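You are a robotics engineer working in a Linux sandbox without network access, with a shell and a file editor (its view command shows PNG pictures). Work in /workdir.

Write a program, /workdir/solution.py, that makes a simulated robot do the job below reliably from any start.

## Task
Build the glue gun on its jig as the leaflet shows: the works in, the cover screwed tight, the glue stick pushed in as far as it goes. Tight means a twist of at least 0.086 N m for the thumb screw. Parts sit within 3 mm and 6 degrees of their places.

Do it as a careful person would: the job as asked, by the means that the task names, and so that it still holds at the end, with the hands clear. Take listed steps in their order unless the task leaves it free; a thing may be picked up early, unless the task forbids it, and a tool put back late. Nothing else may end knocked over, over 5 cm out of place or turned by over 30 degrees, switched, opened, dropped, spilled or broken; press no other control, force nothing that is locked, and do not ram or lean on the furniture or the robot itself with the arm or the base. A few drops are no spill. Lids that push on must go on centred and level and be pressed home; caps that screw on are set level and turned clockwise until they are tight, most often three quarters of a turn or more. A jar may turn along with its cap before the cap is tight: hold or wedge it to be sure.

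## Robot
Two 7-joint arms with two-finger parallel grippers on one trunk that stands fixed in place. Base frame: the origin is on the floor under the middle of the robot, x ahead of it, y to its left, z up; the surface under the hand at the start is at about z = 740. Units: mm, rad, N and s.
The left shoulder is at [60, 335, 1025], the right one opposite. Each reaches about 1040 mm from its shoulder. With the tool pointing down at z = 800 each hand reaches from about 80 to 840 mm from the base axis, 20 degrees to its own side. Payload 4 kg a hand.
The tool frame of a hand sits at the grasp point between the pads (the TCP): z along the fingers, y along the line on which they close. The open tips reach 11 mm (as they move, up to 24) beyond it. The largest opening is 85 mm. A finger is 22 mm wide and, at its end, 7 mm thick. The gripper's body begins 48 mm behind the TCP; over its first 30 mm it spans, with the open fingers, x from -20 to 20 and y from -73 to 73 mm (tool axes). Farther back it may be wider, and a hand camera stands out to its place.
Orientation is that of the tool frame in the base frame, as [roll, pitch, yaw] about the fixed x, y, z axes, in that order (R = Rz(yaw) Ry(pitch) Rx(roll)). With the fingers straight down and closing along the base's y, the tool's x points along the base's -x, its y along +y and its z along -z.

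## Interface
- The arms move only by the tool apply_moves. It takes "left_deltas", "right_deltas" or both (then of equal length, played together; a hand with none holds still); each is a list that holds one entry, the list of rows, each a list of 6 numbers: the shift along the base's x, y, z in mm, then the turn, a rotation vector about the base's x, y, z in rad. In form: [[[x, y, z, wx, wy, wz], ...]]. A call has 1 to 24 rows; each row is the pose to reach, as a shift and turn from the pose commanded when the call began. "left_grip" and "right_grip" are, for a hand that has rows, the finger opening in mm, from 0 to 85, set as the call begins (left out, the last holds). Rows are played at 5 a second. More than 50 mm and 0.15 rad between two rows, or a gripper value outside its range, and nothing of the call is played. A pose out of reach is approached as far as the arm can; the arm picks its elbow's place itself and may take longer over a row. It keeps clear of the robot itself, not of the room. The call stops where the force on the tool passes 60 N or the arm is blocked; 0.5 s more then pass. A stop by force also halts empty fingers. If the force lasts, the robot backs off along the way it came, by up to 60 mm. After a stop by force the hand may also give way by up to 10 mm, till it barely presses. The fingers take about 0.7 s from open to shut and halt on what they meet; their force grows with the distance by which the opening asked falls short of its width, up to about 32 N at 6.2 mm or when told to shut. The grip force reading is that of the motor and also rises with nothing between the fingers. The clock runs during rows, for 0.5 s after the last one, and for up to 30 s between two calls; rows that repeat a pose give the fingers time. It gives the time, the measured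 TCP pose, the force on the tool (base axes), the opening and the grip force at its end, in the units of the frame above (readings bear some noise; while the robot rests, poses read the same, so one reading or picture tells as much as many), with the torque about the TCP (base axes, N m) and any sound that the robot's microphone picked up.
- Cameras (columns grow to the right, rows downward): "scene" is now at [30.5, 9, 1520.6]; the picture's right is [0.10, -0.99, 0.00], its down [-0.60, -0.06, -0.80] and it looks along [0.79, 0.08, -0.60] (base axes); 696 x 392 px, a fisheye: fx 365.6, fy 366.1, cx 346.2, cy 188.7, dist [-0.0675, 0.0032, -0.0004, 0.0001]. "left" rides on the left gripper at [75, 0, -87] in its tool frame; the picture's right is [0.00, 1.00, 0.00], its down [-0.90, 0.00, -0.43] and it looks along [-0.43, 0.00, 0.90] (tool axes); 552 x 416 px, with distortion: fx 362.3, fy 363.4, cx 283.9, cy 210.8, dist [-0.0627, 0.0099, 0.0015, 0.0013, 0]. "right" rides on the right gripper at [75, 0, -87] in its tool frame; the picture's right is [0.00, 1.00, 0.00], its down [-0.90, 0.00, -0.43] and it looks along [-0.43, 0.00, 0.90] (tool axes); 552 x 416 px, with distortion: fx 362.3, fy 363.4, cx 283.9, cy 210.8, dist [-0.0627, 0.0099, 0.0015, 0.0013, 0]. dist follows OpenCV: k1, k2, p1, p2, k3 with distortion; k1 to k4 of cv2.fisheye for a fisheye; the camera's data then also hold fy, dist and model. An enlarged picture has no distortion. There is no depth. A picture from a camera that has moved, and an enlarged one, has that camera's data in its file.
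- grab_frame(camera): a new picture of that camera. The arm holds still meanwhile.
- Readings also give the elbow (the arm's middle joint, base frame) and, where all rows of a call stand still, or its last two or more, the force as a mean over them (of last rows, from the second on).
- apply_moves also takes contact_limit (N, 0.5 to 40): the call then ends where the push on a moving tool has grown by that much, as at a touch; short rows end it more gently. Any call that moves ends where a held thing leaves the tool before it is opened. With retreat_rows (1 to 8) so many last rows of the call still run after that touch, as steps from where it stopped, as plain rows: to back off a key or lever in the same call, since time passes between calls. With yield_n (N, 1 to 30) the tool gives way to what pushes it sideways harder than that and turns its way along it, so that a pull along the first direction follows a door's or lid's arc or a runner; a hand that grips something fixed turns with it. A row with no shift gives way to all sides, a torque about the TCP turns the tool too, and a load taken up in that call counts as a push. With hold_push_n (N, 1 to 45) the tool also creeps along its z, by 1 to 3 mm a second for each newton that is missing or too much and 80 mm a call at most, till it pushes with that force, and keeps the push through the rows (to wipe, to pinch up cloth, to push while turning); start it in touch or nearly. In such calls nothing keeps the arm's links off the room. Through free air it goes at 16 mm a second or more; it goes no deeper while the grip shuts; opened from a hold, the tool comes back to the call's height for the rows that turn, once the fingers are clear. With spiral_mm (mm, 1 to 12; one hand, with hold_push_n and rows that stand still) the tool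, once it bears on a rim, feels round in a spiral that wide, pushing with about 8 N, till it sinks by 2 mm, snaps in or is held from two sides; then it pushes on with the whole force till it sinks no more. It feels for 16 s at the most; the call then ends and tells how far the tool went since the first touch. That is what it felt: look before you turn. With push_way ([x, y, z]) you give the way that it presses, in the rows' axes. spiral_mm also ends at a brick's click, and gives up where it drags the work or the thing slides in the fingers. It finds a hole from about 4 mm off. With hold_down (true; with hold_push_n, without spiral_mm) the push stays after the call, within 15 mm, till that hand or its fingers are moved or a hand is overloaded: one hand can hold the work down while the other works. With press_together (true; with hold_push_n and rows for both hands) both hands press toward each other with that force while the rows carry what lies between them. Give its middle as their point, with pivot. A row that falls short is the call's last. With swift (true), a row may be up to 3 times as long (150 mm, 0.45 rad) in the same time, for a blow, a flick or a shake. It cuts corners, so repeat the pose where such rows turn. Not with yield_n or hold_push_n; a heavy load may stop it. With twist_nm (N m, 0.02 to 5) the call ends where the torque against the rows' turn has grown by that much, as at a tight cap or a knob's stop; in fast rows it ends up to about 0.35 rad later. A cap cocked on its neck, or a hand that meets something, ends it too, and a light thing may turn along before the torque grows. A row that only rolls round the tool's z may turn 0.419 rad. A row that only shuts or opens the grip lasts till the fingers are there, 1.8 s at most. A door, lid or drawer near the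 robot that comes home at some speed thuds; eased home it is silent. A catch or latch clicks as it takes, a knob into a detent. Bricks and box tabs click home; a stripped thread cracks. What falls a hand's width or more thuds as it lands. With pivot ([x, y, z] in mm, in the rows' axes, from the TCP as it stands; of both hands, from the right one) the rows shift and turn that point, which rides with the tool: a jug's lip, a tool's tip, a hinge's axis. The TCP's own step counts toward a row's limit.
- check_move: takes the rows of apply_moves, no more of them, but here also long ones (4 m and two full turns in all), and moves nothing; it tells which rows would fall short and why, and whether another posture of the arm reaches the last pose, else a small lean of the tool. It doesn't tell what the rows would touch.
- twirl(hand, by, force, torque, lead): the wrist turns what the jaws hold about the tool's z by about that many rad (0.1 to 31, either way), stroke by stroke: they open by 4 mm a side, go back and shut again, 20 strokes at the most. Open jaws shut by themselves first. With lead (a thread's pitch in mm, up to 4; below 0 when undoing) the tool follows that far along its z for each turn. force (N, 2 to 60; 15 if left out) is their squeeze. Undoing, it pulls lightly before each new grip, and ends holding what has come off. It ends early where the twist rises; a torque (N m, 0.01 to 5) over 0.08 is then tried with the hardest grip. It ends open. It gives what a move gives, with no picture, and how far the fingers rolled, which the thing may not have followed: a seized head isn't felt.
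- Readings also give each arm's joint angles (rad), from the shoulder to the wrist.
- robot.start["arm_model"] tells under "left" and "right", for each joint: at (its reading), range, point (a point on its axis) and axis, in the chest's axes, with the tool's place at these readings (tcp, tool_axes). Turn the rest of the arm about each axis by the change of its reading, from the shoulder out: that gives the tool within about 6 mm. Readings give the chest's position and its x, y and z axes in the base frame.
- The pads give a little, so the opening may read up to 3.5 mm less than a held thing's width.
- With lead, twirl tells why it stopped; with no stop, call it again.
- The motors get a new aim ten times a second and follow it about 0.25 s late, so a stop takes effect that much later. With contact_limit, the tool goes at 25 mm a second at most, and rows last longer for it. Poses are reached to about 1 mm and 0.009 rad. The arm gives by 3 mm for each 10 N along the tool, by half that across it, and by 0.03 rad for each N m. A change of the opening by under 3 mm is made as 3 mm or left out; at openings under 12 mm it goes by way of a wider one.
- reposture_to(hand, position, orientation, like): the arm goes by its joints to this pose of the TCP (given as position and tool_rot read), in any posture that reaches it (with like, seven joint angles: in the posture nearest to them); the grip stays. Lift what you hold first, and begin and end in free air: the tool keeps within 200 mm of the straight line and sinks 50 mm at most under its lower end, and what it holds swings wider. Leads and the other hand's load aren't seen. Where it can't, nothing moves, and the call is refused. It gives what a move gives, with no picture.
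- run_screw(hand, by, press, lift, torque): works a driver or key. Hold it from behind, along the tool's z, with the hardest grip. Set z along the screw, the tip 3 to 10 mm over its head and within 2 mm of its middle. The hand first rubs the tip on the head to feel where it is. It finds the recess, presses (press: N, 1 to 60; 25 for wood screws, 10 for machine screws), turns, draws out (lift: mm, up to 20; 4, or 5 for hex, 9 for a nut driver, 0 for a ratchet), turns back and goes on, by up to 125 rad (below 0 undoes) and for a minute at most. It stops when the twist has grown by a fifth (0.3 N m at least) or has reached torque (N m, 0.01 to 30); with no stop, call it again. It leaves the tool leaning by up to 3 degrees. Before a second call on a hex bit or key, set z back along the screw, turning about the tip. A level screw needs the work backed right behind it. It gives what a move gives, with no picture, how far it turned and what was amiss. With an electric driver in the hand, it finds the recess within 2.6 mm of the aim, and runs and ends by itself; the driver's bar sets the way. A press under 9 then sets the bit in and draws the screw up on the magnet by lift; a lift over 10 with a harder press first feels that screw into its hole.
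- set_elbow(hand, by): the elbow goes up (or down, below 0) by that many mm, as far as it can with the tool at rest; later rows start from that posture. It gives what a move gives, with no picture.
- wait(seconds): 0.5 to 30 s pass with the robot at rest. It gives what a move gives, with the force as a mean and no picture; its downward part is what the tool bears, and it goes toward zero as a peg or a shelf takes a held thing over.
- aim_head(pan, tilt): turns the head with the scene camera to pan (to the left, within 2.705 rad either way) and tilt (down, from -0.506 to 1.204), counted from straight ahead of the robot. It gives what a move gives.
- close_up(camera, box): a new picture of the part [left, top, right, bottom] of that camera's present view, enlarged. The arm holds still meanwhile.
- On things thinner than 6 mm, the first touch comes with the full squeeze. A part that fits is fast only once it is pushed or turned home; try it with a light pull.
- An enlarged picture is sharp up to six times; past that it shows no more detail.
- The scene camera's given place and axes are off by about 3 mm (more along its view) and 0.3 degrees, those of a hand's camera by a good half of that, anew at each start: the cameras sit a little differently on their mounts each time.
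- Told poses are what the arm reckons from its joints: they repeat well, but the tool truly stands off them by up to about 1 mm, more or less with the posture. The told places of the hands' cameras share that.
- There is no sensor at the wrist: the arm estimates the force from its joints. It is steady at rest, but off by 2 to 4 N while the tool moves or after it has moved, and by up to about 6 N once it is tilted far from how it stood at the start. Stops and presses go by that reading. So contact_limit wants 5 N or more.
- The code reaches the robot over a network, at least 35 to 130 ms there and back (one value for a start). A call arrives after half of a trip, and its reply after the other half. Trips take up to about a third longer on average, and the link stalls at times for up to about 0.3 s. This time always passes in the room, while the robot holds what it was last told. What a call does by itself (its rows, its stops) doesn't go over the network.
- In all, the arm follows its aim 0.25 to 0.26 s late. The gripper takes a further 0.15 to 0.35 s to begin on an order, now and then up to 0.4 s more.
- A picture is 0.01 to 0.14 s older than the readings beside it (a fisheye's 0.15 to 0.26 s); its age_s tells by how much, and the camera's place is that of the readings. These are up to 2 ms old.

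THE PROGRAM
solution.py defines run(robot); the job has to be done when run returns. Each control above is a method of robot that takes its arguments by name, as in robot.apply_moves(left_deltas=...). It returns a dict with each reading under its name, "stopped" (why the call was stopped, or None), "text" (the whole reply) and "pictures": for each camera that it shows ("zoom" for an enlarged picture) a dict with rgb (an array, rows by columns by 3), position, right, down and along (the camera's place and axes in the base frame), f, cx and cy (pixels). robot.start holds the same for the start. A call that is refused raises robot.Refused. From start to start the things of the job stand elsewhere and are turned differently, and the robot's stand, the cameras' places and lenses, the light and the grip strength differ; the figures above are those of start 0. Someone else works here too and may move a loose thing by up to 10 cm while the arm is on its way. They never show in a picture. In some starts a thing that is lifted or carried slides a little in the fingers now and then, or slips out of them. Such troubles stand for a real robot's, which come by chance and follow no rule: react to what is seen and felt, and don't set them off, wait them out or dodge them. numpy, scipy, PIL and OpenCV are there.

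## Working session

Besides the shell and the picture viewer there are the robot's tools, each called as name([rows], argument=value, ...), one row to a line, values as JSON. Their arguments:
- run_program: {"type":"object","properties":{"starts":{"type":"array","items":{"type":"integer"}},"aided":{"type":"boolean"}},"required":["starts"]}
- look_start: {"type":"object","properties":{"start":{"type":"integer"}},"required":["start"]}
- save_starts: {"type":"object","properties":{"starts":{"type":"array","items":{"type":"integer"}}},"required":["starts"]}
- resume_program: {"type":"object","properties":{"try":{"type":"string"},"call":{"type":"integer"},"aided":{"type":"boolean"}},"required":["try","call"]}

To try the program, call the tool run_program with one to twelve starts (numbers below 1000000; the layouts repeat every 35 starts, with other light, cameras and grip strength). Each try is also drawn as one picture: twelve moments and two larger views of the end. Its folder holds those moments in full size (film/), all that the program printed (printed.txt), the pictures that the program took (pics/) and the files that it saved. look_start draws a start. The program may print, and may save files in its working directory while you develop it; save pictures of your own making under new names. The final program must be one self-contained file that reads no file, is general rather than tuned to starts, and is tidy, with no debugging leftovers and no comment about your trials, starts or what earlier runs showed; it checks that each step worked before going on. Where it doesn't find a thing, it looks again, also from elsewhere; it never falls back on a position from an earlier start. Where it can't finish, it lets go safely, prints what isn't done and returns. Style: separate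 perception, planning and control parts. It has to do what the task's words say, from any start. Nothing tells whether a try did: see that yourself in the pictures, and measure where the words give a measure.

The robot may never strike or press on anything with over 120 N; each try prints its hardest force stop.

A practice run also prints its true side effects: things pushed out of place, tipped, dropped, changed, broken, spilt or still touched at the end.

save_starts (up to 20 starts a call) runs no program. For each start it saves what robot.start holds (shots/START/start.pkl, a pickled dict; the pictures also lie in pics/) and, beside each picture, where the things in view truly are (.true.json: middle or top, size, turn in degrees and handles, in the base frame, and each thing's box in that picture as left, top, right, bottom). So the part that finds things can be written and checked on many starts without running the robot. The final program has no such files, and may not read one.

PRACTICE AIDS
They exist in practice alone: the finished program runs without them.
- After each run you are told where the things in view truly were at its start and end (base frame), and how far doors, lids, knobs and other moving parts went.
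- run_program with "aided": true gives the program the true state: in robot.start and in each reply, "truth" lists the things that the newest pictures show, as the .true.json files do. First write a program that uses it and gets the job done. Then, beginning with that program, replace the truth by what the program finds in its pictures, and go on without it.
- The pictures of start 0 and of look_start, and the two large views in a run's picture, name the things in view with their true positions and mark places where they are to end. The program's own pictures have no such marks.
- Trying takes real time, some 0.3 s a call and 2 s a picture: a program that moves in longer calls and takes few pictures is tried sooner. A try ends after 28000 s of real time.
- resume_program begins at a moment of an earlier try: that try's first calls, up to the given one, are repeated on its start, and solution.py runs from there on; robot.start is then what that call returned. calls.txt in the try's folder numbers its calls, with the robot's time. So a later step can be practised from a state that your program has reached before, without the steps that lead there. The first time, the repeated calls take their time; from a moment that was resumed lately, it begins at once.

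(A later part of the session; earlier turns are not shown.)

run_program(starts=[23,24,25,26,27,28,29,30,31,32,33,34], aided=false)

```text
start 23: the program ran to its end; ended at 1572 s after 754 calls; force stops 0; side effects: none; picture: runs/060_start23/film.png
truly, at the start (base frame, mm): heater middle [730.0, 180.0, 758.0], turned -170.0 degrees; red stick sleeve middle [725.0, 320.0, 749.0], turned -13.0 degrees; white feed carriage middle [591.0, 237.0, 758.0], turned -178.0 degrees; black stick guide middle [693.0, 121.0, 755.0], turned -51.0 degrees; glue gun trigger middle [463.0, 94.0, 748.0], turned 114.0 degrees; power switch middle [607.0, 314.0, 749.0], turned -112.0 degrees; pilot light module middle [541.0, 264.0, 761.0], turned 72.0 degrees; battery cell middle [523.0, 185.0, 757.0], turned 5.0 degrees; charging module middle [649.0, 240.0, 757.0], turned 148.0 degrees; glue gun cover middle [608.0, -279.0, 755.0], turned -83.0 degrees; long glue stick middle [741.0, -260.0, 763.0], turned -83.0 degrees; thumb screw middle [527.0, -210.0, 761.0], turned -83.0 degrees; thumb screw middle [532.0, -254.0, 761.0], turned -83.0 degrees; thumb screw middle [453.0, -328.0, 748.0], turned -119.0 degrees; left gun parts board middle [628.0, 210.0, 748.0], turned -90.0 degrees; right gun parts board middle [630.0, -273.0, 752.0], turned -83.0 degrees
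truly, at the end (base frame, mm): heater middle [689.0, 51.0, 767.0], turned -89.0 degrees; red stick sleeve middle [690.0, 1.0, 767.0], turned 91.0 degrees; white feed carriage middle [690.0, -31.0, 767.0], turned -89.0 degrees; black stick guide middle [690.0, -80.0, 767.0], turned -89.0 degrees; glue gun trigger middle [637.0, -27.0, 765.0], turned -92.0 degrees; power switch middle [667.0, -74.0, 771.0], turned -89.0 degrees; pilot light module middle [669.0, -51.0, 770.0], turned 1.0 degrees; battery cell middle [617.0, -78.0, 766.0], turned -79.0 degrees; charging module middle [569.0, -86.0, 766.0], turned -79.0 degrees; glue gun cover middle [622.0, -27.0, 774.0], turned -89.0 degrees; long glue stick middle [690.0, -59.0, 768.0], turned -90.0 degrees; thumb screw middle [704.0, -54.0, 779.0], turned 153.0 degrees; thumb screw middle [668.0, -1.0, 779.0], turned 145.0 degrees; denim shorts middle [597.0, 564.0, 773.0], its own corners (two of the hem, then the upper outer ends) [[587.0, 518.0, 741.0], [717.0, 527.0, 741.0], [715.0, 632.0, 746.0], [567.0, 657.0, 742.0]], the middle of its top edge [673.0, 584.0, 741.0], 18% lying open; right gun parts board middle [630.0, -273.0, 752.0], turned -83.0 degrees; left gun parts board middle [628.0, 210.0, 748.0], turned -90.0 degrees

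start 24: the program ran to its end; ended at 1914 s after 939 calls; force stops 0; side effects: none; picture: runs/060_start24/film.png
truly, at the start (base frame, mm): heater middle [712.0, 213.0, 758.0], turned -111.0 degrees; red stick sleeve middle [701.0, 308.0, 758.0], turned 112.0 degrees; white feed carriage middle [650.0, 255.0, 758.0], turned -90.0 degrees; black stick guide middle [610.0, 254.0, 758.0], turned -149.0 degrees; glue gun trigger middle [488.0, 190.0, 748.0], turned -92.0 degrees; power switch middle [493.0, 313.0, 746.0], turned 105.0 degrees; pilot light module middle [686.0, 349.0, 753.0], turned 112.0 degrees; battery cell middle [480.0, 229.0, 749.0], turned -138.0 degrees; charging module middle [616.0, 299.0, 757.0], turned -58.0 degrees; glue gun cover middle [617.0, -266.0, 755.0], turned -90.0 degrees; long glue stick middle [738.0, -207.0, 763.0], turned -84.0 degrees; thumb screw middle [602.0, -104.0, 751.0], turned 59.0 degrees; thumb screw middle [546.0, -113.0, 748.0], turned -146.0 degrees; thumb screw middle [458.0, -281.0, 748.0], turned -8.0 degrees; right gun parts board middle [628.0, -218.0, 752.0], turned -84.0 degrees; left gun parts board middle [628.0, 260.0, 748.0], turned -90.0 degrees
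truly, at the end (base frame, mm): heater middle [690.0, 101.0, 767.0], turned -89.0 degrees; red stick sleeve middle [690.0, 51.0, 767.0], turned 90.0 degrees; white feed carriage middle [690.0, 20.0, 767.0], turned 91.0 degrees; black stick guide middle [690.0, -30.0, 767.0], turned -90.0 degrees; glue gun trigger middle [638.0, 21.0, 765.0], turned -87.0 degrees; power switch middle [667.0, -24.0, 771.0], turned -89.0 degrees; pilot light module middle [670.0, 0.0, 770.0], turned -179.0 degrees; battery cell middle [617.0, -27.0, 766.0], turned 101.0 degrees; charging module middle [569.0, -36.0, 766.0], turned 101.0 degrees; glue gun cover middle [624.0, 23.0, 774.0], turned -90.0 degrees; long glue stick middle [690.0, -9.0, 767.0], turned -90.0 degrees; thumb screw middle [704.0, -4.0, 779.0], turned -153.0 degrees; thumb screw middle [668.0, 49.0, 779.0], turned 72.0 degrees; denim shorts middle [597.0, 614.0, 773.0], its own corners (two of the hem, then the upper outer ends) [[587.0, 568.0, 741.0], [717.0, 577.0, 741.0], [715.0, 682.0, 746.0], [567.0, 707.0, 742.0]], the middle of its top edge [673.0, 634.0, 741.0], 18% lying open; right gun parts board middle [627.0, -218.0, 752.0], turned -84.0 degrees; left gun parts board middle [628.0, 260.0, 748.0], turned -90.0 degrees

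start 25: the program ran to its end; ended at 2007 s after 1063 calls; force stops 0; side effects: none; picture: runs/060_start25/film.png
truly, at the start (base frame, mm): heater middle [765.0, 202.0, 758.0], turned -99.0 degrees; red stick sleeve middle [642.0, 294.0, 758.0], turned 172.0 degrees; white feed carriage middle [716.0, 269.0, 758.0], turned -55.0 degrees; black stick guide middle [697.0, 192.0, 758.0], turned 92.0 degrees; glue gun trigger middle [511.0, 154.0, 748.0], turned 76.0 degrees; power switch middle [698.0, 368.0, 746.0], turned 10.0 degrees; pilot light module middle [733.0, 329.0, 761.0], turned -85.0 degrees; battery cell middle [524.0, 256.0, 749.0], turned -121.0 degrees; charging module middle [654.0, 332.0, 757.0], turned 106.0 degrees; glue gun cover middle [666.0, -228.0, 755.0], turned -90.0 degrees; long glue stick middle [799.0, -225.0, 763.0], turned -90.0 degrees; thumb screw middle [590.0, -110.0, 748.0], turned -19.0 degrees; thumb screw middle [593.0, -195.0, 761.0], turned -90.0 degrees; thumb screw middle [555.0, -256.0, 748.0], turned -86.0 degrees; right gun parts board middle [688.0, -225.0, 752.0], turned -90.0 degrees; left gun parts board middle [678.0, 260.0, 748.0], turned -90.0 degrees
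truly, at the end (base frame, mm): heater middle [739.0, 98.0, 767.0], turned -90.0 degrees; red stick sleeve middle [740.0, 49.0, 767.0], turned -90.0 degrees; white feed carriage middle [739.0, 17.0, 767.0], turned -90.0 degrees; black stick guide middle [740.0, -33.0, 767.0], turned 90.0 degrees; glue gun trigger middle [687.0, 21.0, 765.0], turned -92.0 degrees; power switch middle [716.0, -26.0, 771.0], turned -90.0 degrees; pilot light module middle [718.0, -2.0, 770.0], turned -90.0 degrees; battery cell middle [666.0, -29.0, 766.0], turned 101.0 degrees; charging module middle [618.0, -38.0, 766.0], turned -80.0 degrees; glue gun cover middle [673.0, 21.0, 774.0], turned -90.0 degrees; long glue stick middle [799.0, -225.0, 763.0], turned -90.0 degrees; thumb screw middle [666.0, 5.0, 760.0], turned -98.0 degrees; thumb screw middle [753.0, -6.0, 779.0], turned -61.0 degrees; thumb screw middle [718.0, 48.0, 779.0], turned 89.0 degrees; denim shorts middle [647.0, 614.0, 773.0], its own corners (two of the hem, then the upper outer ends) [[637.0, 569.0, 741.0], [767.0, 577.0, 741.0], [765.0, 682.0, 746.0], [617.0, 707.0, 742.0]], the middle of its top edge [723.0, 634.0, 741.0], 18% lying open
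Stopped: the screw 3 is nowhere to be seen. Not done: the screw 3, the glue stick

start 26: the program ran to its end; ended at 1563 s after 736 calls; force stops 0; side effects: none; picture: runs/060_start26/film.png
truly, at the start (base frame, mm): heater middle [756.0, 266.0, 758.0], turned -92.0 degrees; red stick sleeve middle [789.0, 227.0, 758.0], turned 97.0 degrees; white feed carriage middle [704.0, 291.0, 758.0], turned -92.0 degrees; black stick guide middle [702.0, 241.0, 758.0], turned -92.0 degrees; glue gun trigger middle [513.0, 220.0, 748.0], turned -35.0 degrees; power switch middle [822.0, 356.0, 749.0], turned 18.0 degrees; pilot light module middle [556.0, 349.0, 745.0], turned 1.0 degrees; battery cell middle [518.0, 289.0, 749.0], turned -68.0 degrees; charging module middle [641.0, 343.0, 757.0], turned -68.0 degrees; glue gun cover middle [659.0, -172.0, 755.0], turned -83.0 degrees; long glue stick middle [791.0, -154.0, 763.0], turned -83.0 degrees; thumb screw middle [578.0, -103.0, 761.0], turned -83.0 degrees; thumb screw middle [583.0, -148.0, 761.0], turned -83.0 degrees; thumb screw middle [588.0, -192.0, 761.0], turned -83.0 degrees; left gun parts board middle [682.0, 297.0, 748.0], turned -92.0 degrees; right gun parts board middle [681.0, -166.0, 752.0], turned -83.0 degrees
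truly, at the end (base frame, mm): heater middle [740.0, 151.0, 767.0], turned -89.0 degrees; red stick sleeve middle [740.0, 102.0, 767.0], turned 91.0 degrees; white feed carriage middle [741.0, 70.0, 767.0], turned 91.0 degrees; black stick guide middle [740.0, 20.0, 767.0], turned -90.0 degrees; glue gun trigger middle [687.0, 72.0, 765.0], turned -89.0 degrees; power switch middle [717.0, 27.0, 771.0], turned 91.0 degrees; pilot light module middle [719.0, 51.0, 770.0], turned 1.0 degrees; battery cell middle [667.0, 23.0, 766.0], turned -79.0 degrees; charging module middle [619.0, 14.0, 766.0], turned 101.0 degrees; glue gun cover middle [673.0, 74.0, 774.0], turned -89.0 degrees; long glue stick middle [740.0, 41.0, 767.0], turned 90.0 degrees; thumb screw middle [599.0, 10.0, 779.0], turned 161.0 degrees; thumb screw middle [718.0, 100.0, 779.0], turned -160.0 degrees; left gun parts board middle [682.0, 297.0, 748.0], turned -92.0 degrees; denim shorts middle [647.0, 664.0, 773.0], its own corners (two of the hem, then the upper outer ends) [[636.0, 619.0, 741.0], [767.0, 627.0, 741.0], [765.0, 732.0, 746.0], [617.0, 757.0, 742.0]], the middle of its top edge [723.0, 684.0, 741.0], 18% lying open

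start 27: the program ran to its end; ended at 1518 s after 703 calls; force stops 0; side effects: none; picture: runs/060_start27/film.png
truly, at the start (base frame, mm): heater middle [706.0, 215.0, 758.0], turned -171.0 degrees; red stick sleeve middle [588.0, 281.0, 758.0], turned -47.0 degrees; white feed carriage middle [639.0, 232.0, 758.0], turned 175.0 degrees; black stick guide middle [671.0, 159.0, 758.0], turned -82.0 degrees; glue gun trigger middle [479.0, 131.0, 748.0], turned -117.0 degrees; power switch middle [587.0, 246.0, 762.0], turned -95.0 degrees; pilot light module middle [734.0, 276.0, 761.0], turned -110.0 degrees; battery cell middle [586.0, 135.0, 757.0], turned 116.0 degrees; charging module middle [511.0, 285.0, 749.0], turned 72.0 degrees; glue gun cover middle [616.0, -278.0, 755.0], turned -90.0 degrees; long glue stick middle [749.0, -275.0, 763.0], turned -90.0 degrees; thumb screw middle [607.0, -176.0, 750.0], turned 122.0 degrees; thumb screw middle [534.0, -155.0, 748.0], turned 142.0 degrees; thumb screw middle [524.0, -384.0, 748.0], turned 137.0 degrees; left gun parts board middle [641.0, 210.0, 748.0], turned -82.0 degrees; right gun parts board middle [638.0, -275.0, 752.0], turned -90.0 degrees
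truly, at the end (base frame, mm): heater middle [689.0, 50.0, 767.0], turned -90.0 degrees; red stick sleeve middle [690.0, 1.0, 767.0], turned -89.0 degrees; white feed carriage middle [690.0, -30.0, 767.0], turned -90.0 degrees; black stick guide middle [690.0, -81.0, 767.0], turned -90.0 degrees; glue gun trigger middle [637.0, -28.0, 765.0], turned -89.0 degrees; power switch middle [666.0, -74.0, 771.0], turned 90.0 degrees; pilot light module middle [669.0, -50.0, 770.0], turned 180.0 degrees; battery cell middle [617.0, -77.0, 766.0], turned 101.0 degrees; charging module middle [569.0, -86.0, 766.0], turned -79.0 degrees; glue gun cover middle [622.0, -26.0, 774.0], turned -90.0 degrees; thumb screw middle [704.0, -54.0, 779.0], turned 46.0 degrees; thumb screw middle [668.0, -1.0, 779.0], turned 103.0 degrees; denim shorts middle [597.0, 564.0, 773.0], its own corners (two of the hem, then the upper outer ends) [[587.0, 518.0, 741.0], [717.0, 527.0, 741.0], [715.0, 632.0, 746.0], [567.0, 657.0, 742.0]], the middle of its top edge [673.0, 584.0, 741.0], 18% lying open; right gun parts board middle [638.0, -275.0, 752.0], turned -90.0 degrees; yellow backdrop cloth middle [632.0, -657.0, 767.0], its own corners [[569.0, -553.0, 741.0], [634.0, -613.0, 741.0], [693.0, -711.0, 769.0], [672.0, -604.0, 757.0]], 18% lying open; left gun parts board middle [641.0, 210.0, 748.0], turned -82.0 degrees

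start 28: the program ran to its end; ended at 1804 s after 777 calls; force stops 0; side effects: none; picture: runs/060_start28/film.png
truly, at the start (base frame, mm): heater middle [753.0, 182.0, 758.0], turned -90.0 degrees; red stick sleeve middle [715.0, 302.0, 750.0], turned 2.0 degrees; white feed carriage middle [699.0, 214.0, 758.0], turned -79.0 degrees; black stick guide middle [689.0, 169.0, 758.0], turned -155.0 degrees; glue gun trigger middle [533.0, 146.0, 748.0], turned 24.0 degrees; power switch middle [812.0, 303.0, 746.0], turned -51.0 degrees; pilot light module middle [750.0, 260.0, 761.0], turned -90.0 degrees; battery cell middle [552.0, 211.0, 754.0], turned 80.0 degrees; charging module middle [540.0, 268.0, 750.0], turned -99.0 degrees; glue gun cover middle [666.0, -279.0, 755.0], turned -90.0 degrees; long glue stick middle [799.0, -275.0, 763.0], turned -90.0 degrees; thumb screw middle [642.0, -163.0, 748.0], turned -123.0 degrees; thumb screw middle [709.0, -148.0, 748.0], turned 52.0 degrees; thumb screw middle [538.0, -329.0, 748.0], turned -50.0 degrees; right gun parts board middle [688.0, -275.0, 752.0], turned -90.0 degrees; glue gun housing middle [673.0, -28.0, 765.0], turned -90.0 degrees
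truly, at the end (base frame, mm): heater middle [740.0, 51.0, 767.0], turned -89.0 degrees; red stick sleeve middle [739.0, 1.0, 767.0], turned 91.0 degrees; white feed carriage middle [740.0, -31.0, 767.0], turned -90.0 degrees; black stick guide middle [740.0, -80.0, 767.0], turned -90.0 degrees; glue gun trigger middle [687.0, -29.0, 765.0], turned -88.0 degrees; power switch middle [717.0, -74.0, 771.0], turned -89.0 degrees; pilot light module middle [720.0, -50.0, 770.0], turned -90.0 degrees; battery cell middle [667.0, -77.0, 766.0], turned 101.0 degrees; charging module middle [619.0, -86.0, 766.0], turned 101.0 degrees; glue gun cover middle [673.0, -27.0, 774.0], turned -89.0 degrees; long glue stick middle [740.0, -59.0, 767.0], turned 90.0 degrees; thumb screw middle [599.0, -90.0, 779.0], turned 164.0 degrees; thumb screw middle [754.0, -54.0, 779.0], turned 35.0 degrees; thumb screw middle [718.0, -1.0, 779.0], turned -104.0 degrees; denim shorts middle [647.0, 564.0, 773.0], its own corners (two of the hem, then the upper outer ends) [[637.0, 518.0, 741.0], [767.0, 527.0, 741.0], [765.0, 632.0, 746.0], [617.0, 657.0, 742.0]], the middle of its top edge [723.0, 584.0, 741.0], 18% lying open; right gun parts board middle [689.0, -275.0, 752.0], turned -90.0 degrees

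start 29: the program ran to its end; ended at 1693 s after 783 calls; force stops 0; side effects: none; picture: runs/060_start29/film.png
truly, at the start (base frame, mm): heater middle [768.0, 305.0, 758.0], turned -102.0 degrees; red stick sleeve middle [709.0, 406.0, 749.0], turned 83.0 degrees; white feed carriage middle [700.0, 305.0, 758.0], turned -90.0 degrees; black stick guide middle [685.0, 269.0, 758.0], turned -2.0 degrees; glue gun trigger middle [626.0, 260.0, 756.0], turned -90.0 degrees; power switch middle [648.0, 360.0, 762.0], turned -90.0 degrees; pilot light module middle [750.0, 360.0, 761.0], turned -90.0 degrees; battery cell middle [538.0, 316.0, 749.0], turned 10.0 degrees; charging module middle [561.0, 399.0, 749.0], turned 136.0 degrees; glue gun cover middle [666.0, -179.0, 755.0], turned -90.0 degrees; long glue stick middle [799.0, -175.0, 763.0], turned -90.0 degrees; thumb screw middle [722.0, -64.0, 751.0], turned 77.0 degrees; thumb screw middle [572.0, -57.0, 748.0], turned 101.0 degrees; thumb screw middle [536.0, -196.0, 748.0], turned -54.0 degrees; right gun parts board middle [688.0, -175.0, 752.0], turned -90.0 degrees; glue gun housing middle [673.0, 72.0, 765.0], turned -90.0 degrees
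truly, at the end (base frame, mm): heater middle [740.0, 150.0, 767.0], turned -90.0 degrees; red stick sleeve middle [740.0, 101.0, 767.0], turned 90.0 degrees; white feed carriage middle [740.0, 69.0, 767.0], turned -90.0 degrees; black stick guide middle [740.0, 19.0, 767.0], turned 90.0 degrees; glue gun trigger middle [687.0, 72.0, 765.0], turned -92.0 degrees; power switch middle [716.0, 26.0, 771.0], turned -90.0 degrees; pilot light module middle [719.0, 50.0, 770.0], turned -90.0 degrees; battery cell middle [667.0, 22.0, 766.0], turned -79.0 degrees; charging module middle [619.0, 14.0, 766.0], turned -79.0 degrees; glue gun cover middle [672.0, 73.0, 774.0], turned -90.0 degrees; long glue stick middle [740.0, 41.0, 767.0], turned -91.0 degrees; thumb screw middle [599.0, 10.0, 779.0], turned -59.0 degrees; thumb screw middle [754.0, 45.0, 779.0], turned 140.0 degrees; thumb screw middle [718.0, 99.0, 779.0], turned 153.0 degrees; left gun parts board middle [678.0, 310.0, 748.0], turned -90.0 degrees; denim shorts middle [647.0, 664.0, 773.0], its own corners (two of the hem, then the upper outer ends) [[637.0, 618.0, 741.0], [767.0, 627.0, 741.0], [765.0, 732.0, 746.0], [617.0, 757.0, 742.0]], the middle of its top edge [723.0, 684.0, 741.0], 18% lying open

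start 30: the program ran to its end; ended at 1512 s after 733 calls; force stops 0; side effects: none; picture: runs/060_start30/film.png
truly, at the start (base frame, mm): heater middle [747.0, 288.0, 758.0], turned 70.0 degrees; red stick sleeve middle [697.0, 387.0, 758.0], turned 1.0 degrees; white feed carriage middle [700.0, 305.0, 758.0], turned -90.0 degrees; black stick guide middle [645.0, 282.0, 758.0], turned -67.0 degrees; glue gun trigger middle [523.0, 166.0, 748.0], turned -145.0 degrees; power switch middle [736.0, 363.0, 762.0], turned -150.0 degrees; pilot light module middle [796.0, 339.0, 753.0], turned -90.0 degrees; battery cell middle [511.0, 256.0, 749.0], turned -149.0 degrees; charging module middle [558.0, 371.0, 753.0], turned -19.0 degrees; glue gun cover middle [667.0, -184.0, 755.0], turned -92.0 degrees; long glue stick middle [801.0, -187.0, 763.0], turned -92.0 degrees; thumb screw middle [598.0, -103.0, 761.0], turned -92.0 degrees; thumb screw middle [596.0, -148.0, 761.0], turned -92.0 degrees; thumb screw middle [528.0, -224.0, 748.0], turned 77.0 degrees; right gun parts board middle [689.0, -182.0, 752.0], turned -92.0 degrees; glue gun housing middle [673.0, 72.0, 765.0], turned -90.0 degrees
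truly, at the end (base frame, mm): heater middle [740.0, 150.0, 767.0], turned -90.0 degrees; red stick sleeve middle [740.0, 101.0, 767.0], turned 90.0 degrees; white feed carriage middle [740.0, 70.0, 767.0], turned 90.0 degrees; black stick guide middle [740.0, 19.0, 767.0], turned -90.0 degrees; glue gun trigger middle [687.0, 72.0, 765.0], turned -91.0 degrees; power switch middle [717.0, 26.0, 771.0], turned -90.0 degrees; pilot light module middle [720.0, 49.0, 770.0], turned -90.0 degrees; battery cell middle [667.0, 22.0, 766.0], turned -79.0 degrees; charging module middle [619.0, 14.0, 766.0], turned 102.0 degrees; glue gun cover middle [673.0, 73.0, 774.0], turned -90.0 degrees; long glue stick middle [740.0, 40.0, 767.0], turned -91.0 degrees; thumb screw middle [754.0, 45.0, 779.0], turned -126.0 degrees; thumb screw middle [718.0, 99.0, 779.0], turned 161.0 degrees; left gun parts board middle [678.0, 310.0, 748.0], turned -90.0 degrees; denim shorts middle [647.0, 664.0, 773.0], its own corners (two of the hem, then the upper outer ends) [[637.0, 618.0, 741.0], [767.0, 627.0, 741.0], [765.0, 732.0, 746.0], [617.0, 757.0, 742.0]], the middle of its top edge [723.0, 684.0, 741.0], 18% lying open

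start 31: the program ran to its end; ended at 1695 s after 769 calls; force stops 0; side effects: none; picture: runs/060_start31/film.png
truly, at the start (base frame, mm): heater middle [733.0, 242.0, 758.0], turned 93.0 degrees; red stick sleeve middle [629.0, 357.0, 749.0], turned -150.0 degrees; white feed carriage middle [712.0, 159.0, 748.0], turned -65.0 degrees; black stick guide middle [650.0, 205.0, 758.0], turned -90.0 degrees; glue gun trigger middle [587.0, 202.0, 756.0], turned -123.0 degrees; power switch middle [529.0, 366.0, 749.0], turned 96.0 degrees; pilot light module middle [509.0, 281.0, 753.0], turned 22.0 degrees; battery cell middle [484.0, 237.0, 749.0], turned 81.0 degrees; charging module middle [718.0, 357.0, 745.0], turned -9.0 degrees; glue gun cover middle [616.0, -228.0, 755.0], turned -90.0 degrees; long glue stick middle [749.0, -225.0, 763.0], turned -90.0 degrees; thumb screw middle [636.0, -108.0, 748.0], turned 54.0 degrees; thumb screw middle [695.0, -114.0, 748.0], turned -142.0 degrees; thumb screw middle [474.0, -263.0, 748.0], turned 165.0 degrees; right gun parts board middle [638.0, -225.0, 752.0], turned -90.0 degrees; glue gun housing middle [623.0, 23.0, 765.0], turned -90.0 degrees
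truly, at the end (base frame, mm): heater middle [689.0, 101.0, 767.0], turned -89.0 degrees; red stick sleeve middle [690.0, 52.0, 767.0], turned 91.0 degrees; white feed carriage middle [690.0, 20.0, 767.0], turned -88.0 degrees; black stick guide middle [691.0, -30.0, 767.0], turned 90.0 degrees; glue gun trigger middle [637.0, 21.0, 765.0], turned -88.0 degrees; power switch middle [666.0, -24.0, 771.0], turned 91.0 degrees; pilot light module middle [669.0, 0.0, 770.0], turned -89.0 degrees; battery cell middle [617.0, -27.0, 766.0], turned 101.0 degrees; charging module middle [569.0, -36.0, 766.0], turned -78.0 degrees; glue gun cover middle [623.0, 23.0, 774.0], turned -89.0 degrees; long glue stick middle [690.0, -9.0, 767.0], turned -91.0 degrees; thumb screw middle [704.0, -4.0, 779.0], turned 62.0 degrees; thumb screw middle [549.0, -40.0, 779.0], turned -166.0 degrees; thumb screw middle [668.0, 50.0, 779.0], turned -109.0 degrees; denim shorts middle [597.0, 614.0, 773.0], its own corners (two of the hem, then the upper outer ends) [[587.0, 568.0, 741.0], [717.0, 577.0, 741.0], [715.0, 682.0, 746.0], [567.0, 707.0, 742.0]], the middle of its top edge [673.0, 634.0, 741.0], 18% lying open; right gun parts board middle [638.0, -225.0, 752.0], turned -90.0 degrees

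start 32: the program ran to its end; ended at 1895 s after 850 calls; force stops 0; side effects: none; picture: runs/060_start32/film.png
truly, at the start (base frame, mm): heater middle [781.0, 150.0, 758.0], turned -105.0 degrees; red stick sleeve middle [700.0, 205.0, 758.0], turned -90.0 degrees; white feed carriage middle [680.0, 154.0, 758.0], turned 39.0 degrees; black stick guide middle [697.0, 89.0, 758.0], turned 129.0 degrees; glue gun trigger middle [602.0, 90.0, 755.0], turned 157.0 degrees; power switch middle [625.0, 233.0, 762.0], turned -90.0 degrees; pilot light module middle [596.0, 238.0, 761.0], turned -86.0 degrees; battery cell middle [522.0, 163.0, 749.0], turned -95.0 degrees; charging module middle [702.0, 250.0, 749.0], turned 167.0 degrees; glue gun cover middle [663.0, -325.0, 755.0], turned -97.0 degrees; long glue stick middle [795.0, -337.0, 763.0], turned -97.0 degrees; thumb screw middle [752.0, -217.0, 748.0], turned 42.0 degrees; thumb screw middle [594.0, -283.0, 761.0], turned -97.0 degrees; thumb screw middle [512.0, -364.0, 748.0], turned -119.0 degrees; left gun parts board middle [678.0, 160.0, 748.0], turned -90.0 degrees; right gun parts board middle [685.0, -324.0, 752.0], turned -97.0 degrees
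truly, at the end (base frame, mm): heater middle [740.0, 1.0, 767.0], turned -90.0 degrees; red stick sleeve middle [740.0, -49.0, 767.0], turned -90.0 degrees; white feed carriage middle [740.0, -80.0, 767.0], turned 91.0 degrees; black stick guide middle [740.0, -130.0, 767.0], turned 90.0 degrees; glue gun trigger middle [687.0, -78.0, 765.0], turned -90.0 degrees; power switch middle [717.0, -123.0, 771.0], turned 91.0 degrees; pilot light module middle [720.0, -100.0, 770.0], turned 90.0 degrees; battery cell middle [667.0, -127.0, 766.0], turned 101.0 degrees; charging module middle [619.0, -136.0, 766.0], turned 101.0 degrees; glue gun cover middle [674.0, -76.0, 774.0], turned -90.0 degrees; thumb screw middle [718.0, -51.0, 779.0], turned 127.0 degrees; thumb screw middle [754.0, -104.0, 779.0], turned -109.0 degrees; denim shorts middle [647.0, 514.0, 773.0], its own corners (two of the hem, then the upper outer ends) [[637.0, 469.0, 741.0], [767.0, 477.0, 741.0], [765.0, 582.0, 746.0], [617.0, 607.0, 742.0]], the middle of its top edge [723.0, 534.0, 741.0], 18% lying open; right gun parts board middle [684.0, -324.0, 752.0], turned -97.0 degrees

start 33: the program ran to its end; ended at 1508 s after 737 calls; force stops 0; side effects: none; picture: runs/060_start33/film.png
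truly, at the start (base frame, mm): heater middle [703.0, 132.0, 758.0], turned -90.0 degrees; red stick sleeve middle [571.0, 265.0, 749.0], turned 65.0 degrees; white feed carriage middle [613.0, 183.0, 758.0], turned -70.0 degrees; black stick guide middle [650.0, 105.0, 758.0], turned -90.0 degrees; glue gun trigger middle [499.0, 161.0, 752.0], turned 44.0 degrees; power switch middle [739.0, 258.0, 746.0], turned -36.0 degrees; pilot light module middle [727.0, 204.0, 761.0], turned -58.0 degrees; battery cell middle [539.0, 67.0, 749.0], turned -85.0 degrees; charging module middle [522.0, 249.0, 749.0], turned 163.0 degrees; glue gun cover middle [616.0, -328.0, 755.0], turned -90.0 degrees; long glue stick middle [749.0, -325.0, 763.0], turned -90.0 degrees; thumb screw middle [543.0, -250.0, 761.0], turned -90.0 degrees; thumb screw middle [579.0, -207.0, 748.0], turned 161.0 degrees; thumb screw middle [475.0, -411.0, 748.0], turned -55.0 degrees; glue gun housing middle [623.0, -77.0, 765.0], turned -90.0 degrees; right gun parts board middle [638.0, -325.0, 752.0], turned -90.0 degrees
truly, at the end (base frame, mm): heater middle [689.0, 1.0, 767.0], turned -89.0 degrees; red stick sleeve middle [690.0, -49.0, 767.0], turned -90.0 degrees; white feed carriage middle [690.0, -80.0, 767.0], turned -91.0 degrees; black stick guide middle [690.0, -130.0, 767.0], turned -90.0 degrees; glue gun trigger middle [637.0, -79.0, 765.0], turned -88.0 degrees; power switch middle [666.0, -124.0, 771.0], turned -89.0 degrees; pilot light module middle [669.0, -100.0, 770.0], turned -89.0 degrees; battery cell middle [617.0, -127.0, 766.0], turned -79.0 degrees; charging module middle [569.0, -136.0, 766.0], turned -79.0 degrees; glue gun cover middle [622.0, -77.0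, 774.0], turned -89.0 degrees; long glue stick middle [690.0, -109.0, 767.0], turned -91.0 degrees; thumb screw middle [668.0, -51.0, 779.0], turned 105.0 degrees; thumb screw middle [704.0, -104.0, 779.0], turned 92.0 degrees; denim shorts middle [597.0, 514.0, 773.0], its own corners (two of the hem, then the upper outer ends) [[587.0, 468.0, 741.0], [717.0, 477.0, 741.0], [715.0, 582.0, 746.0], [567.0, 607.0, 742.0]], the middle of its top edge [673.0, 534.0, 741.0], 18% lying open; right gun parts board middle [638.0, -325.0, 752.0], turned -90.0 degrees; left gun parts board middle [628.0, 160.0, 748.0], turned -90.0 degrees

start 34: the program ran to its end; ended at 1511 s after 703 calls; force stops 0; side effects: none; picture: runs/060_start34/film.png
truly, at the start (base frame, mm): heater middle [723.0, 147.0, 758.0], turned -166.0 degrees; red stick sleeve middle [522.0, 197.0, 758.0], turned 76.0 degrees; white feed carriage middle [650.0, 155.0, 758.0], turned -90.0 degrees; black stick guide middle [650.0, 105.0, 758.0], turned -90.0 degrees; glue gun trigger middle [495.0, 96.0, 748.0], turned -2.0 degrees; power switch middle [498.0, 259.0, 746.0], turned -145.0 degrees; pilot light module middle [646.0, 208.0, 761.0], turned -106.0 degrees; battery cell middle [580.0, 89.0, 757.0], turned -132.0 degrees; charging module middle [736.0, 238.0, 757.0], turned -134.0 degrees; glue gun cover middle [616.0, -328.0, 755.0], turned -90.0 degrees; long glue stick middle [749.0, -325.0, 763.0], turned -90.0 degrees; thumb screw middle [543.0, -250.0, 761.0], turned -90.0 degrees; thumb screw middle [612.0, -208.0, 748.0], turned 65.0 degrees; thumb screw middle [554.0, -441.0, 748.0], turned 113.0 degrees; glue gun housing middle [623.0, -77.0, 765.0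], turned -90.0 degrees; glue gun jig middle [628.0, -70.0, 750.0], turned -90.0 degrees
truly, at the end (base frame, mm): heater middle [690.0, 1.0, 767.0], turned -89.0 degrees; red stick sleeve middle [690.0, -49.0, 767.0], turned -89.0 degrees; white feed carriage middle [690.0, -80.0, 767.0], turned -89.0 degrees; black stick guide middle [690.0, -130.0, 767.0], turned -90.0 degrees; glue gun trigger middle [637.0, -79.0, 765.0], turned -89.0 degrees; power switch middle [667.0, -124.0, 771.0], turned 90.0 degrees; pilot light module middle [670.0, -101.0, 770.0], turned 0.0 degrees; battery cell middle [617.0, -127.0, 766.0], turned -79.0 degrees; charging module middle [569.0, -136.0, 766.0], turned 101.0 degrees; glue gun cover middle [624.0, -77.0, 774.0], turned -90.0 degrees; long glue stick middle [690.0, -109.0, 767.0], turned -91.0 degrees; thumb screw middle [704.0, -104.0, 779.0], turned 75.0 degrees; thumb screw middle [668.0, -51.0, 779.0], turned 106.0 degrees; denim shorts middle [597.0, 514.0, 773.0], its own corners (two of the hem, then the upper outer ends) [[587.0, 468.0, 741.0], [717.0, 477.0, 741.0], [715.0, 582.0, 746.0], [567.0, 607.0, 742.0]], the middle of its top edge [673.0, 534.0, 741.0], 18% lying open; right gun parts board middle [638.0, -325.0, 752.0], turned -90.0 degrees; left gun parts board middle [628.0, 160.0, 748.0], turned -90.0 degrees
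```

```bash
cd /workdir && cp solution.py old/solution_060.py && cat dev/ends.py && python dev/ends.py 060; ls runs/060_start25 runs/060_start25/film; ls runs/060_start25/pics | wc -l; for d in runs/060_start*; do echo $d $(grep -c "held thing left" $d/calls.txt); done; head -5 runs/060_start25/calls.txt
```

```text
import sys,glob,cv2,numpy as np
ds=sorted(glob.glob('/workdir/runs/%s_start*'%sys.argv[1]),key=lambda d:int(d.split('start')[-1]))
tiles=[]
for d in ds:
    im=cv2.imread(sorted(glob.glob(d+'/film/*.png'))[-1]); h,w=im.shape[:2]
    t=cv2.resize(im[int(h*.30):int(h*.72),int(w*.28):int(w*.74)],(520,270),interpolation=cv2.INTER_CUBIC)
    cv2.putText(t,d.split('start')[-1],(5,20),0,.7,(0,0,255),2); tiles.append(t)
while len(tiles)%3: tiles.append(tiles[0]*0)
cv2.imwrite('/workdir/tmp/ends.png',np.vstack([np.hstack(tiles[i:i+3]) for i in range(0,len(tiles),3)]))
runs/060_start25:
calls.txt
film
film.png
pics
printed.txt
solution.py

runs/060_start25/film:
00_0s.png
01_34s.png
02_128s.png
03_191s.png
04_321s.png
05_466s.png
06_734s.png
07_1014s.png
08_1253s.png
09_1465s.png
10_1805s.png
11_2007s.png
836
runs/060_start23 0
runs/060_start24 0
runs/060_start25 0
runs/060_start26 0
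runs/060_start27 0
runs/060_start28 0
runs/060_start29 0
runs/060_start30 0
runs/060_start31 0
runs/060_start32 0
runs/060_start33 0
runs/060_start34 0
1 2.7 s apply_moves
2 5.3 s apply_moves
3 5.4 s close_up
4 7.0 s apply_moves
5 7.1 s close_up
```

View /workdir/tmp/ends.png

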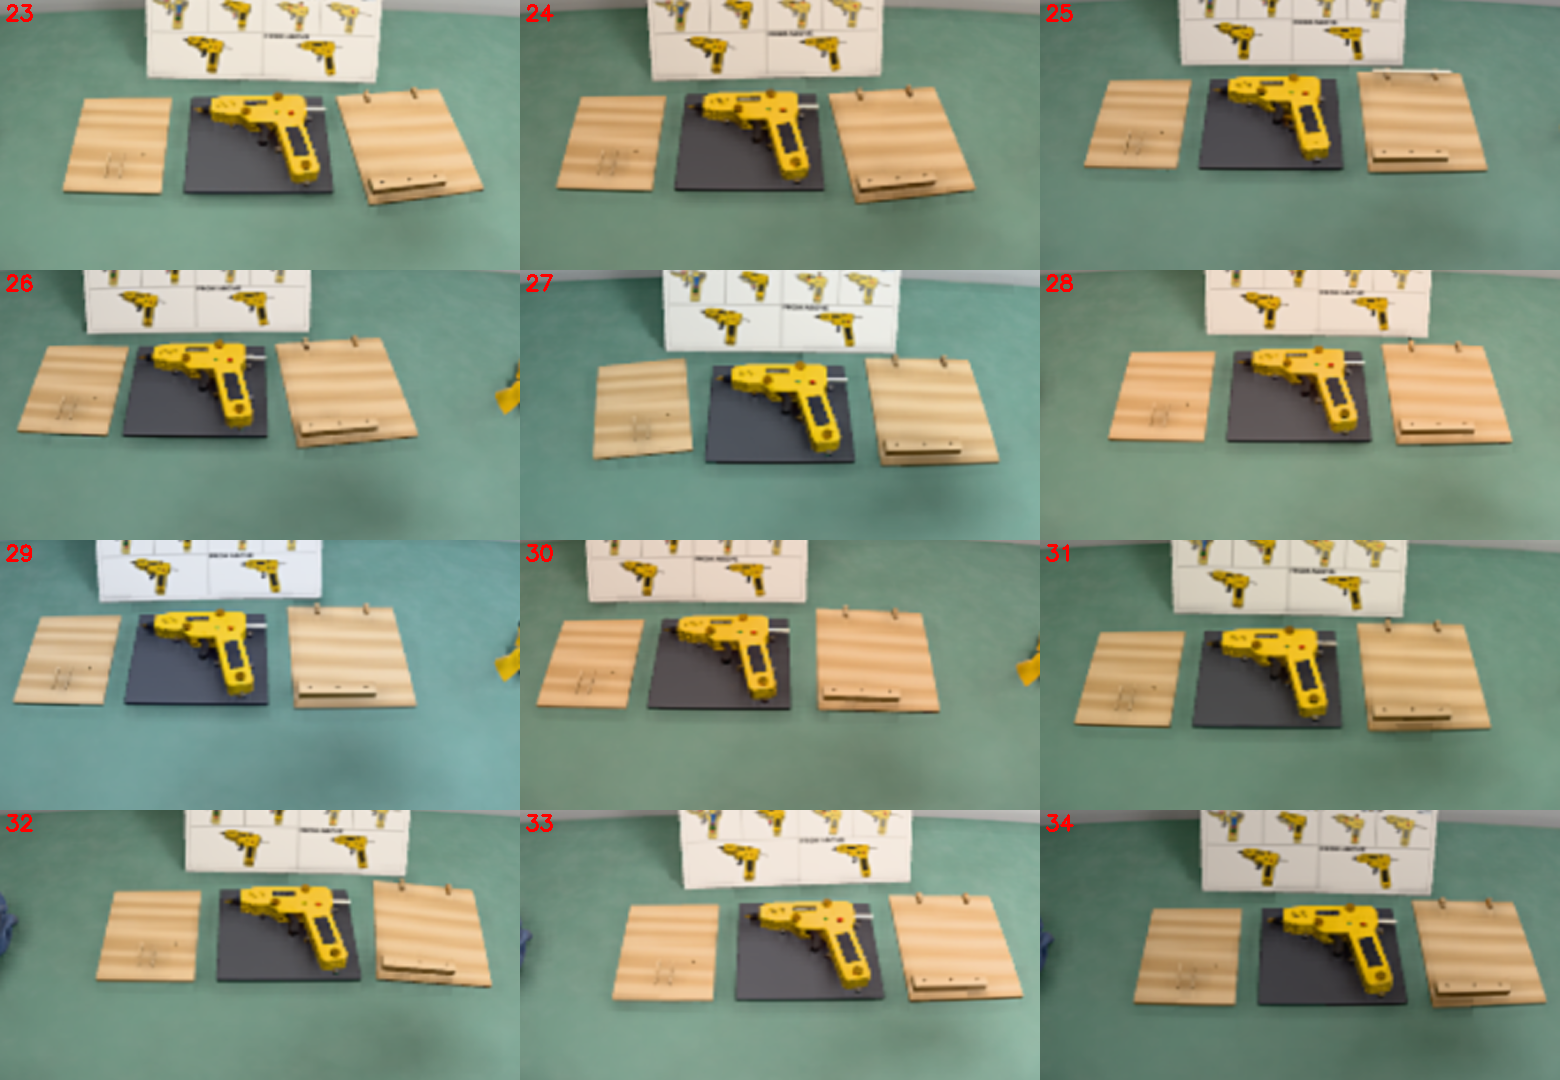

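View /workdir/runs/060_start25/film.png

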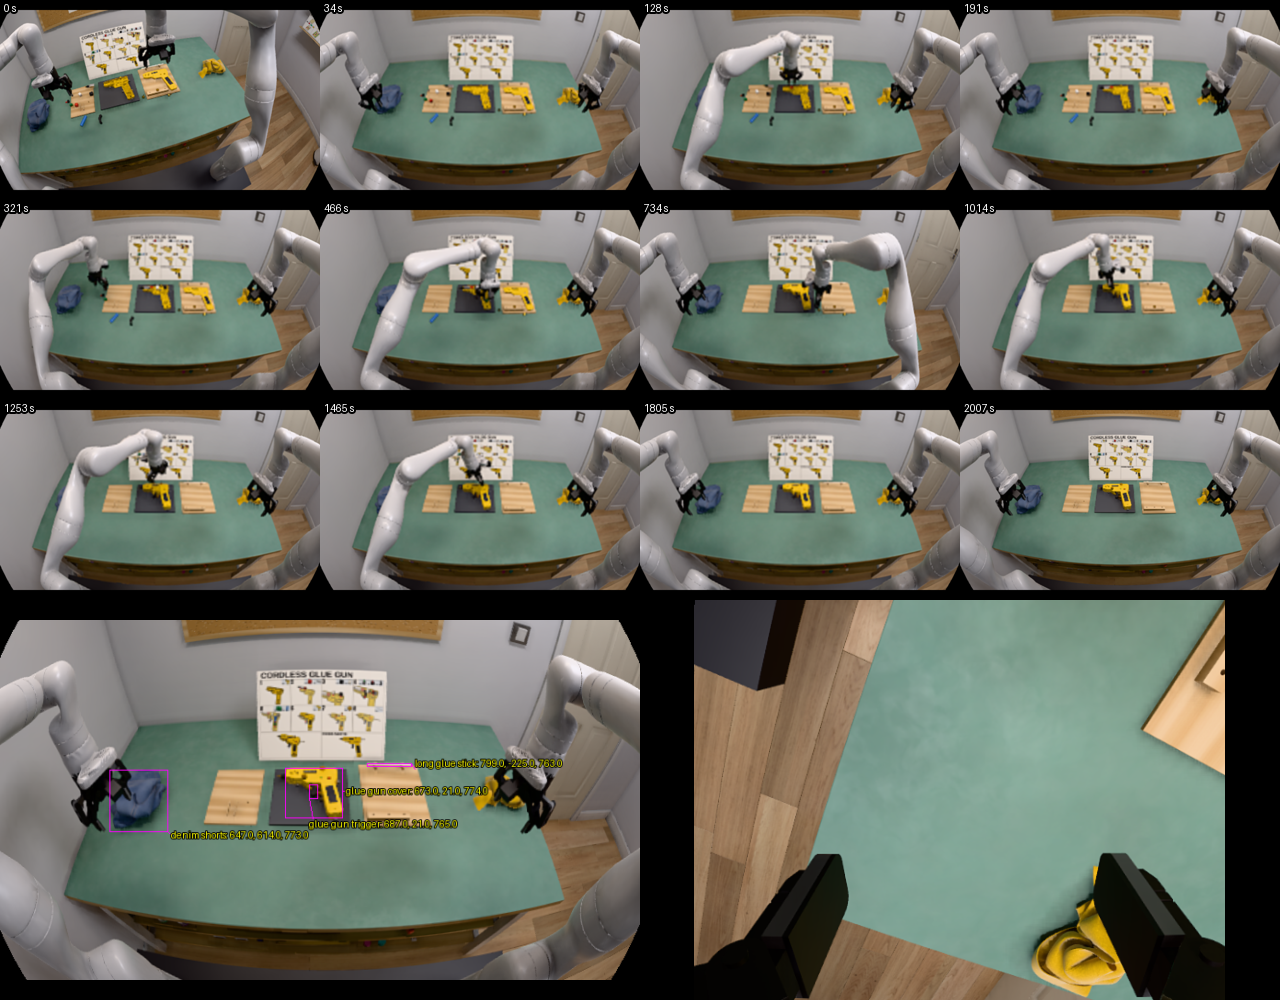

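```bash
cd /workdir && awk '$2>1330 && $2<1520' runs/060_start25/calls.txt | awk '{printf "%s:%s:%s ", $1,$2,substr($4,1,2)}'; echo; ls runs/060_start25/pics | grep png | sed -n '150,260p' | tr '\n' ' '; cat runs/060_start25/pics/$(ls runs/060_start25/pics | grep json | sed -n 150p)
```

```text
614:1331.0:ap 615:1334.0:ap 616:1335.2:ap 617:1338.4:ap 618:1339.6:ap 619:1342.6:ap 620:1343.6:ap 621:1346.8:ap 622:1348.0:ap 623:1351.0:ap 624:1352.2:ap 625:1355.3:ap 626:1356.7:ap 627:1359.7:ap 628:1360.9:ap 629:1364.1:ap 630:1365.3:ap 631:1368.3:ap 632:1369.5:ap 633:1372.7:ap 634:1374.0:ap 635:1377.2:ap 636:1378.3:ap 637:1381.5:ap 638:1382.7:ap 639:1385.7:ap 640:1386.9:ap 641:1390.1:ap 642:1391.2:ap 643:1394.3:ap 644:1395.5:ap 645:1398.7:ap 646:1400.1:ap 647:1403.1:ap 648:1404.3:ap 649:1407.5:ap 650:1408.9:ap 651:1411.9:ap 652:1412.9:ap 653:1416.1:ap 654:1417.3:ap 655:1420.4:ap 656:1421.6:ap 657:1424.8:ap 658:1426.0:ap 659:1429.0:ap 660:1430.2:ap 661:1433.3:ap 662:1434.7:ap 663:1437.8:ap 664:1439.0:ap 665:1442.2:ap 666:1443.3:ap 667:1446.3:ap 668:1447.5:ap 669:1450.9:ap 670:1452.1:ap 671:1455.1:ap 672:1456.3:ap 673:1459.5:ap 674:1460.9:ap 675:1463.8:ap 676:1465.0:ap 677:1469.0:ap 678:1470.4:ap 679:1473.3:ap 680:1474.5:ap 681:1477.7:ap 682:1478.9:ap 683:1482.6:ap 684:1485.0:ap 685:1488.2:ap 686:1489.4:ap 687:1492.4:ap 688:1493.6:ap 689:1496.8:ap 690:1498.0:ap 691:1499.9:ap 692:1501.1:ap 693:1503.3:ap 694:1503.4:cl 695:1504.7:ap 696:1506.8:ap 697:1507.9:ap 698:1510.1:ap 699:1510.2:cl 700:1512.3:ap 701:1514.4:ap 702:1514.5:cl 703:1519.1:ap 704:1519.2:cl 
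252_zoom.png 254_zoom.png 256_zoom.png 258_zoom.png 261_zoom.png 268_zoom.png 270_zoom.png 272_zoom.png 279_zoom.png 286_zoom.png 288_zoom.png 296_zoom.png 298_zoom.png 300_zoom.png 302_zoom.png 305_zoom.png 307_zoom.png 309_zoom.png 311_zoom.png 313_zoom.png 316_zoom.png 318_zoom.png 321_zoom.png 323_zoom.png 325_zoom.png 327_zoom.png 329_zoom.png 331_zoom.png 333_zoom.png 336_zoom.png 338_zoom.png 340_zoom.png 342_zoom.png 344_zoom.png 346_zoom.png 350_zoom.png 355_zoom.png 365_zoom.png 367_zoom.png 370_zoom.png 372_zoom.png 375_zoom.png 382_zoom.png 392_zoom.png 394_zoom.png 399_zoom.png 407_zoom.png 409_zoom.png 411_zoom.png 412_zoom.png 413_zoom.png 414_zoom.png 415_zoom.png 416_zoom.png 417_zoom.png 418_zoom.png 419_zoom.png 420_zoom.png 421_zoom.png 422_zoom.png 423_zoom.png 424_zoom.png 425_zoom.png 426_zoom.png 427_zoom.png 428_zoom.png 429_zoom.png 430_zoom.png 431_zoom.png 432_zoom.png 433_zoom.png 434_zoom.png 435_zoom.png 436_zoom.png 437_zoom.png 438_zoom.png 439_zoom.png 440_zoom.png 443_zoom.png 446_zoom.png 449_zoom.png 454_zoom.png 462_zoom.png 464_zoom.png 466_zoom.png 472_zoom.png 500_zoom.png 502_zoom.png 504_zoom.png 596_zoom.png 601_zoom.png 604_zoom.png 606_zoom.png 608_zoom.png 610_zoom.png 612_zoom.png 617_zoom.png 624_zoom.png 627_zoom.png 629_zoom.png 748_zoom.png 753_zoom.png 756_zoom.png 758_zoom.png 760_zoom.png 761_zoom.png 762_zoom.png 763_zoom.png 764_zoom.png 765_zoom.png 766_zoom.png {"position": [535.9, -58.7, 925.1], "right": [-0.259, 0.9659, -0.0005], "down": [0.8723, 0.2341, 0.4292], "along": [0.4147, 0.1108, -0.9032], "f": 668.8, "cx": 278.1, "cy": 173.5, "age_s": 0.051}
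```

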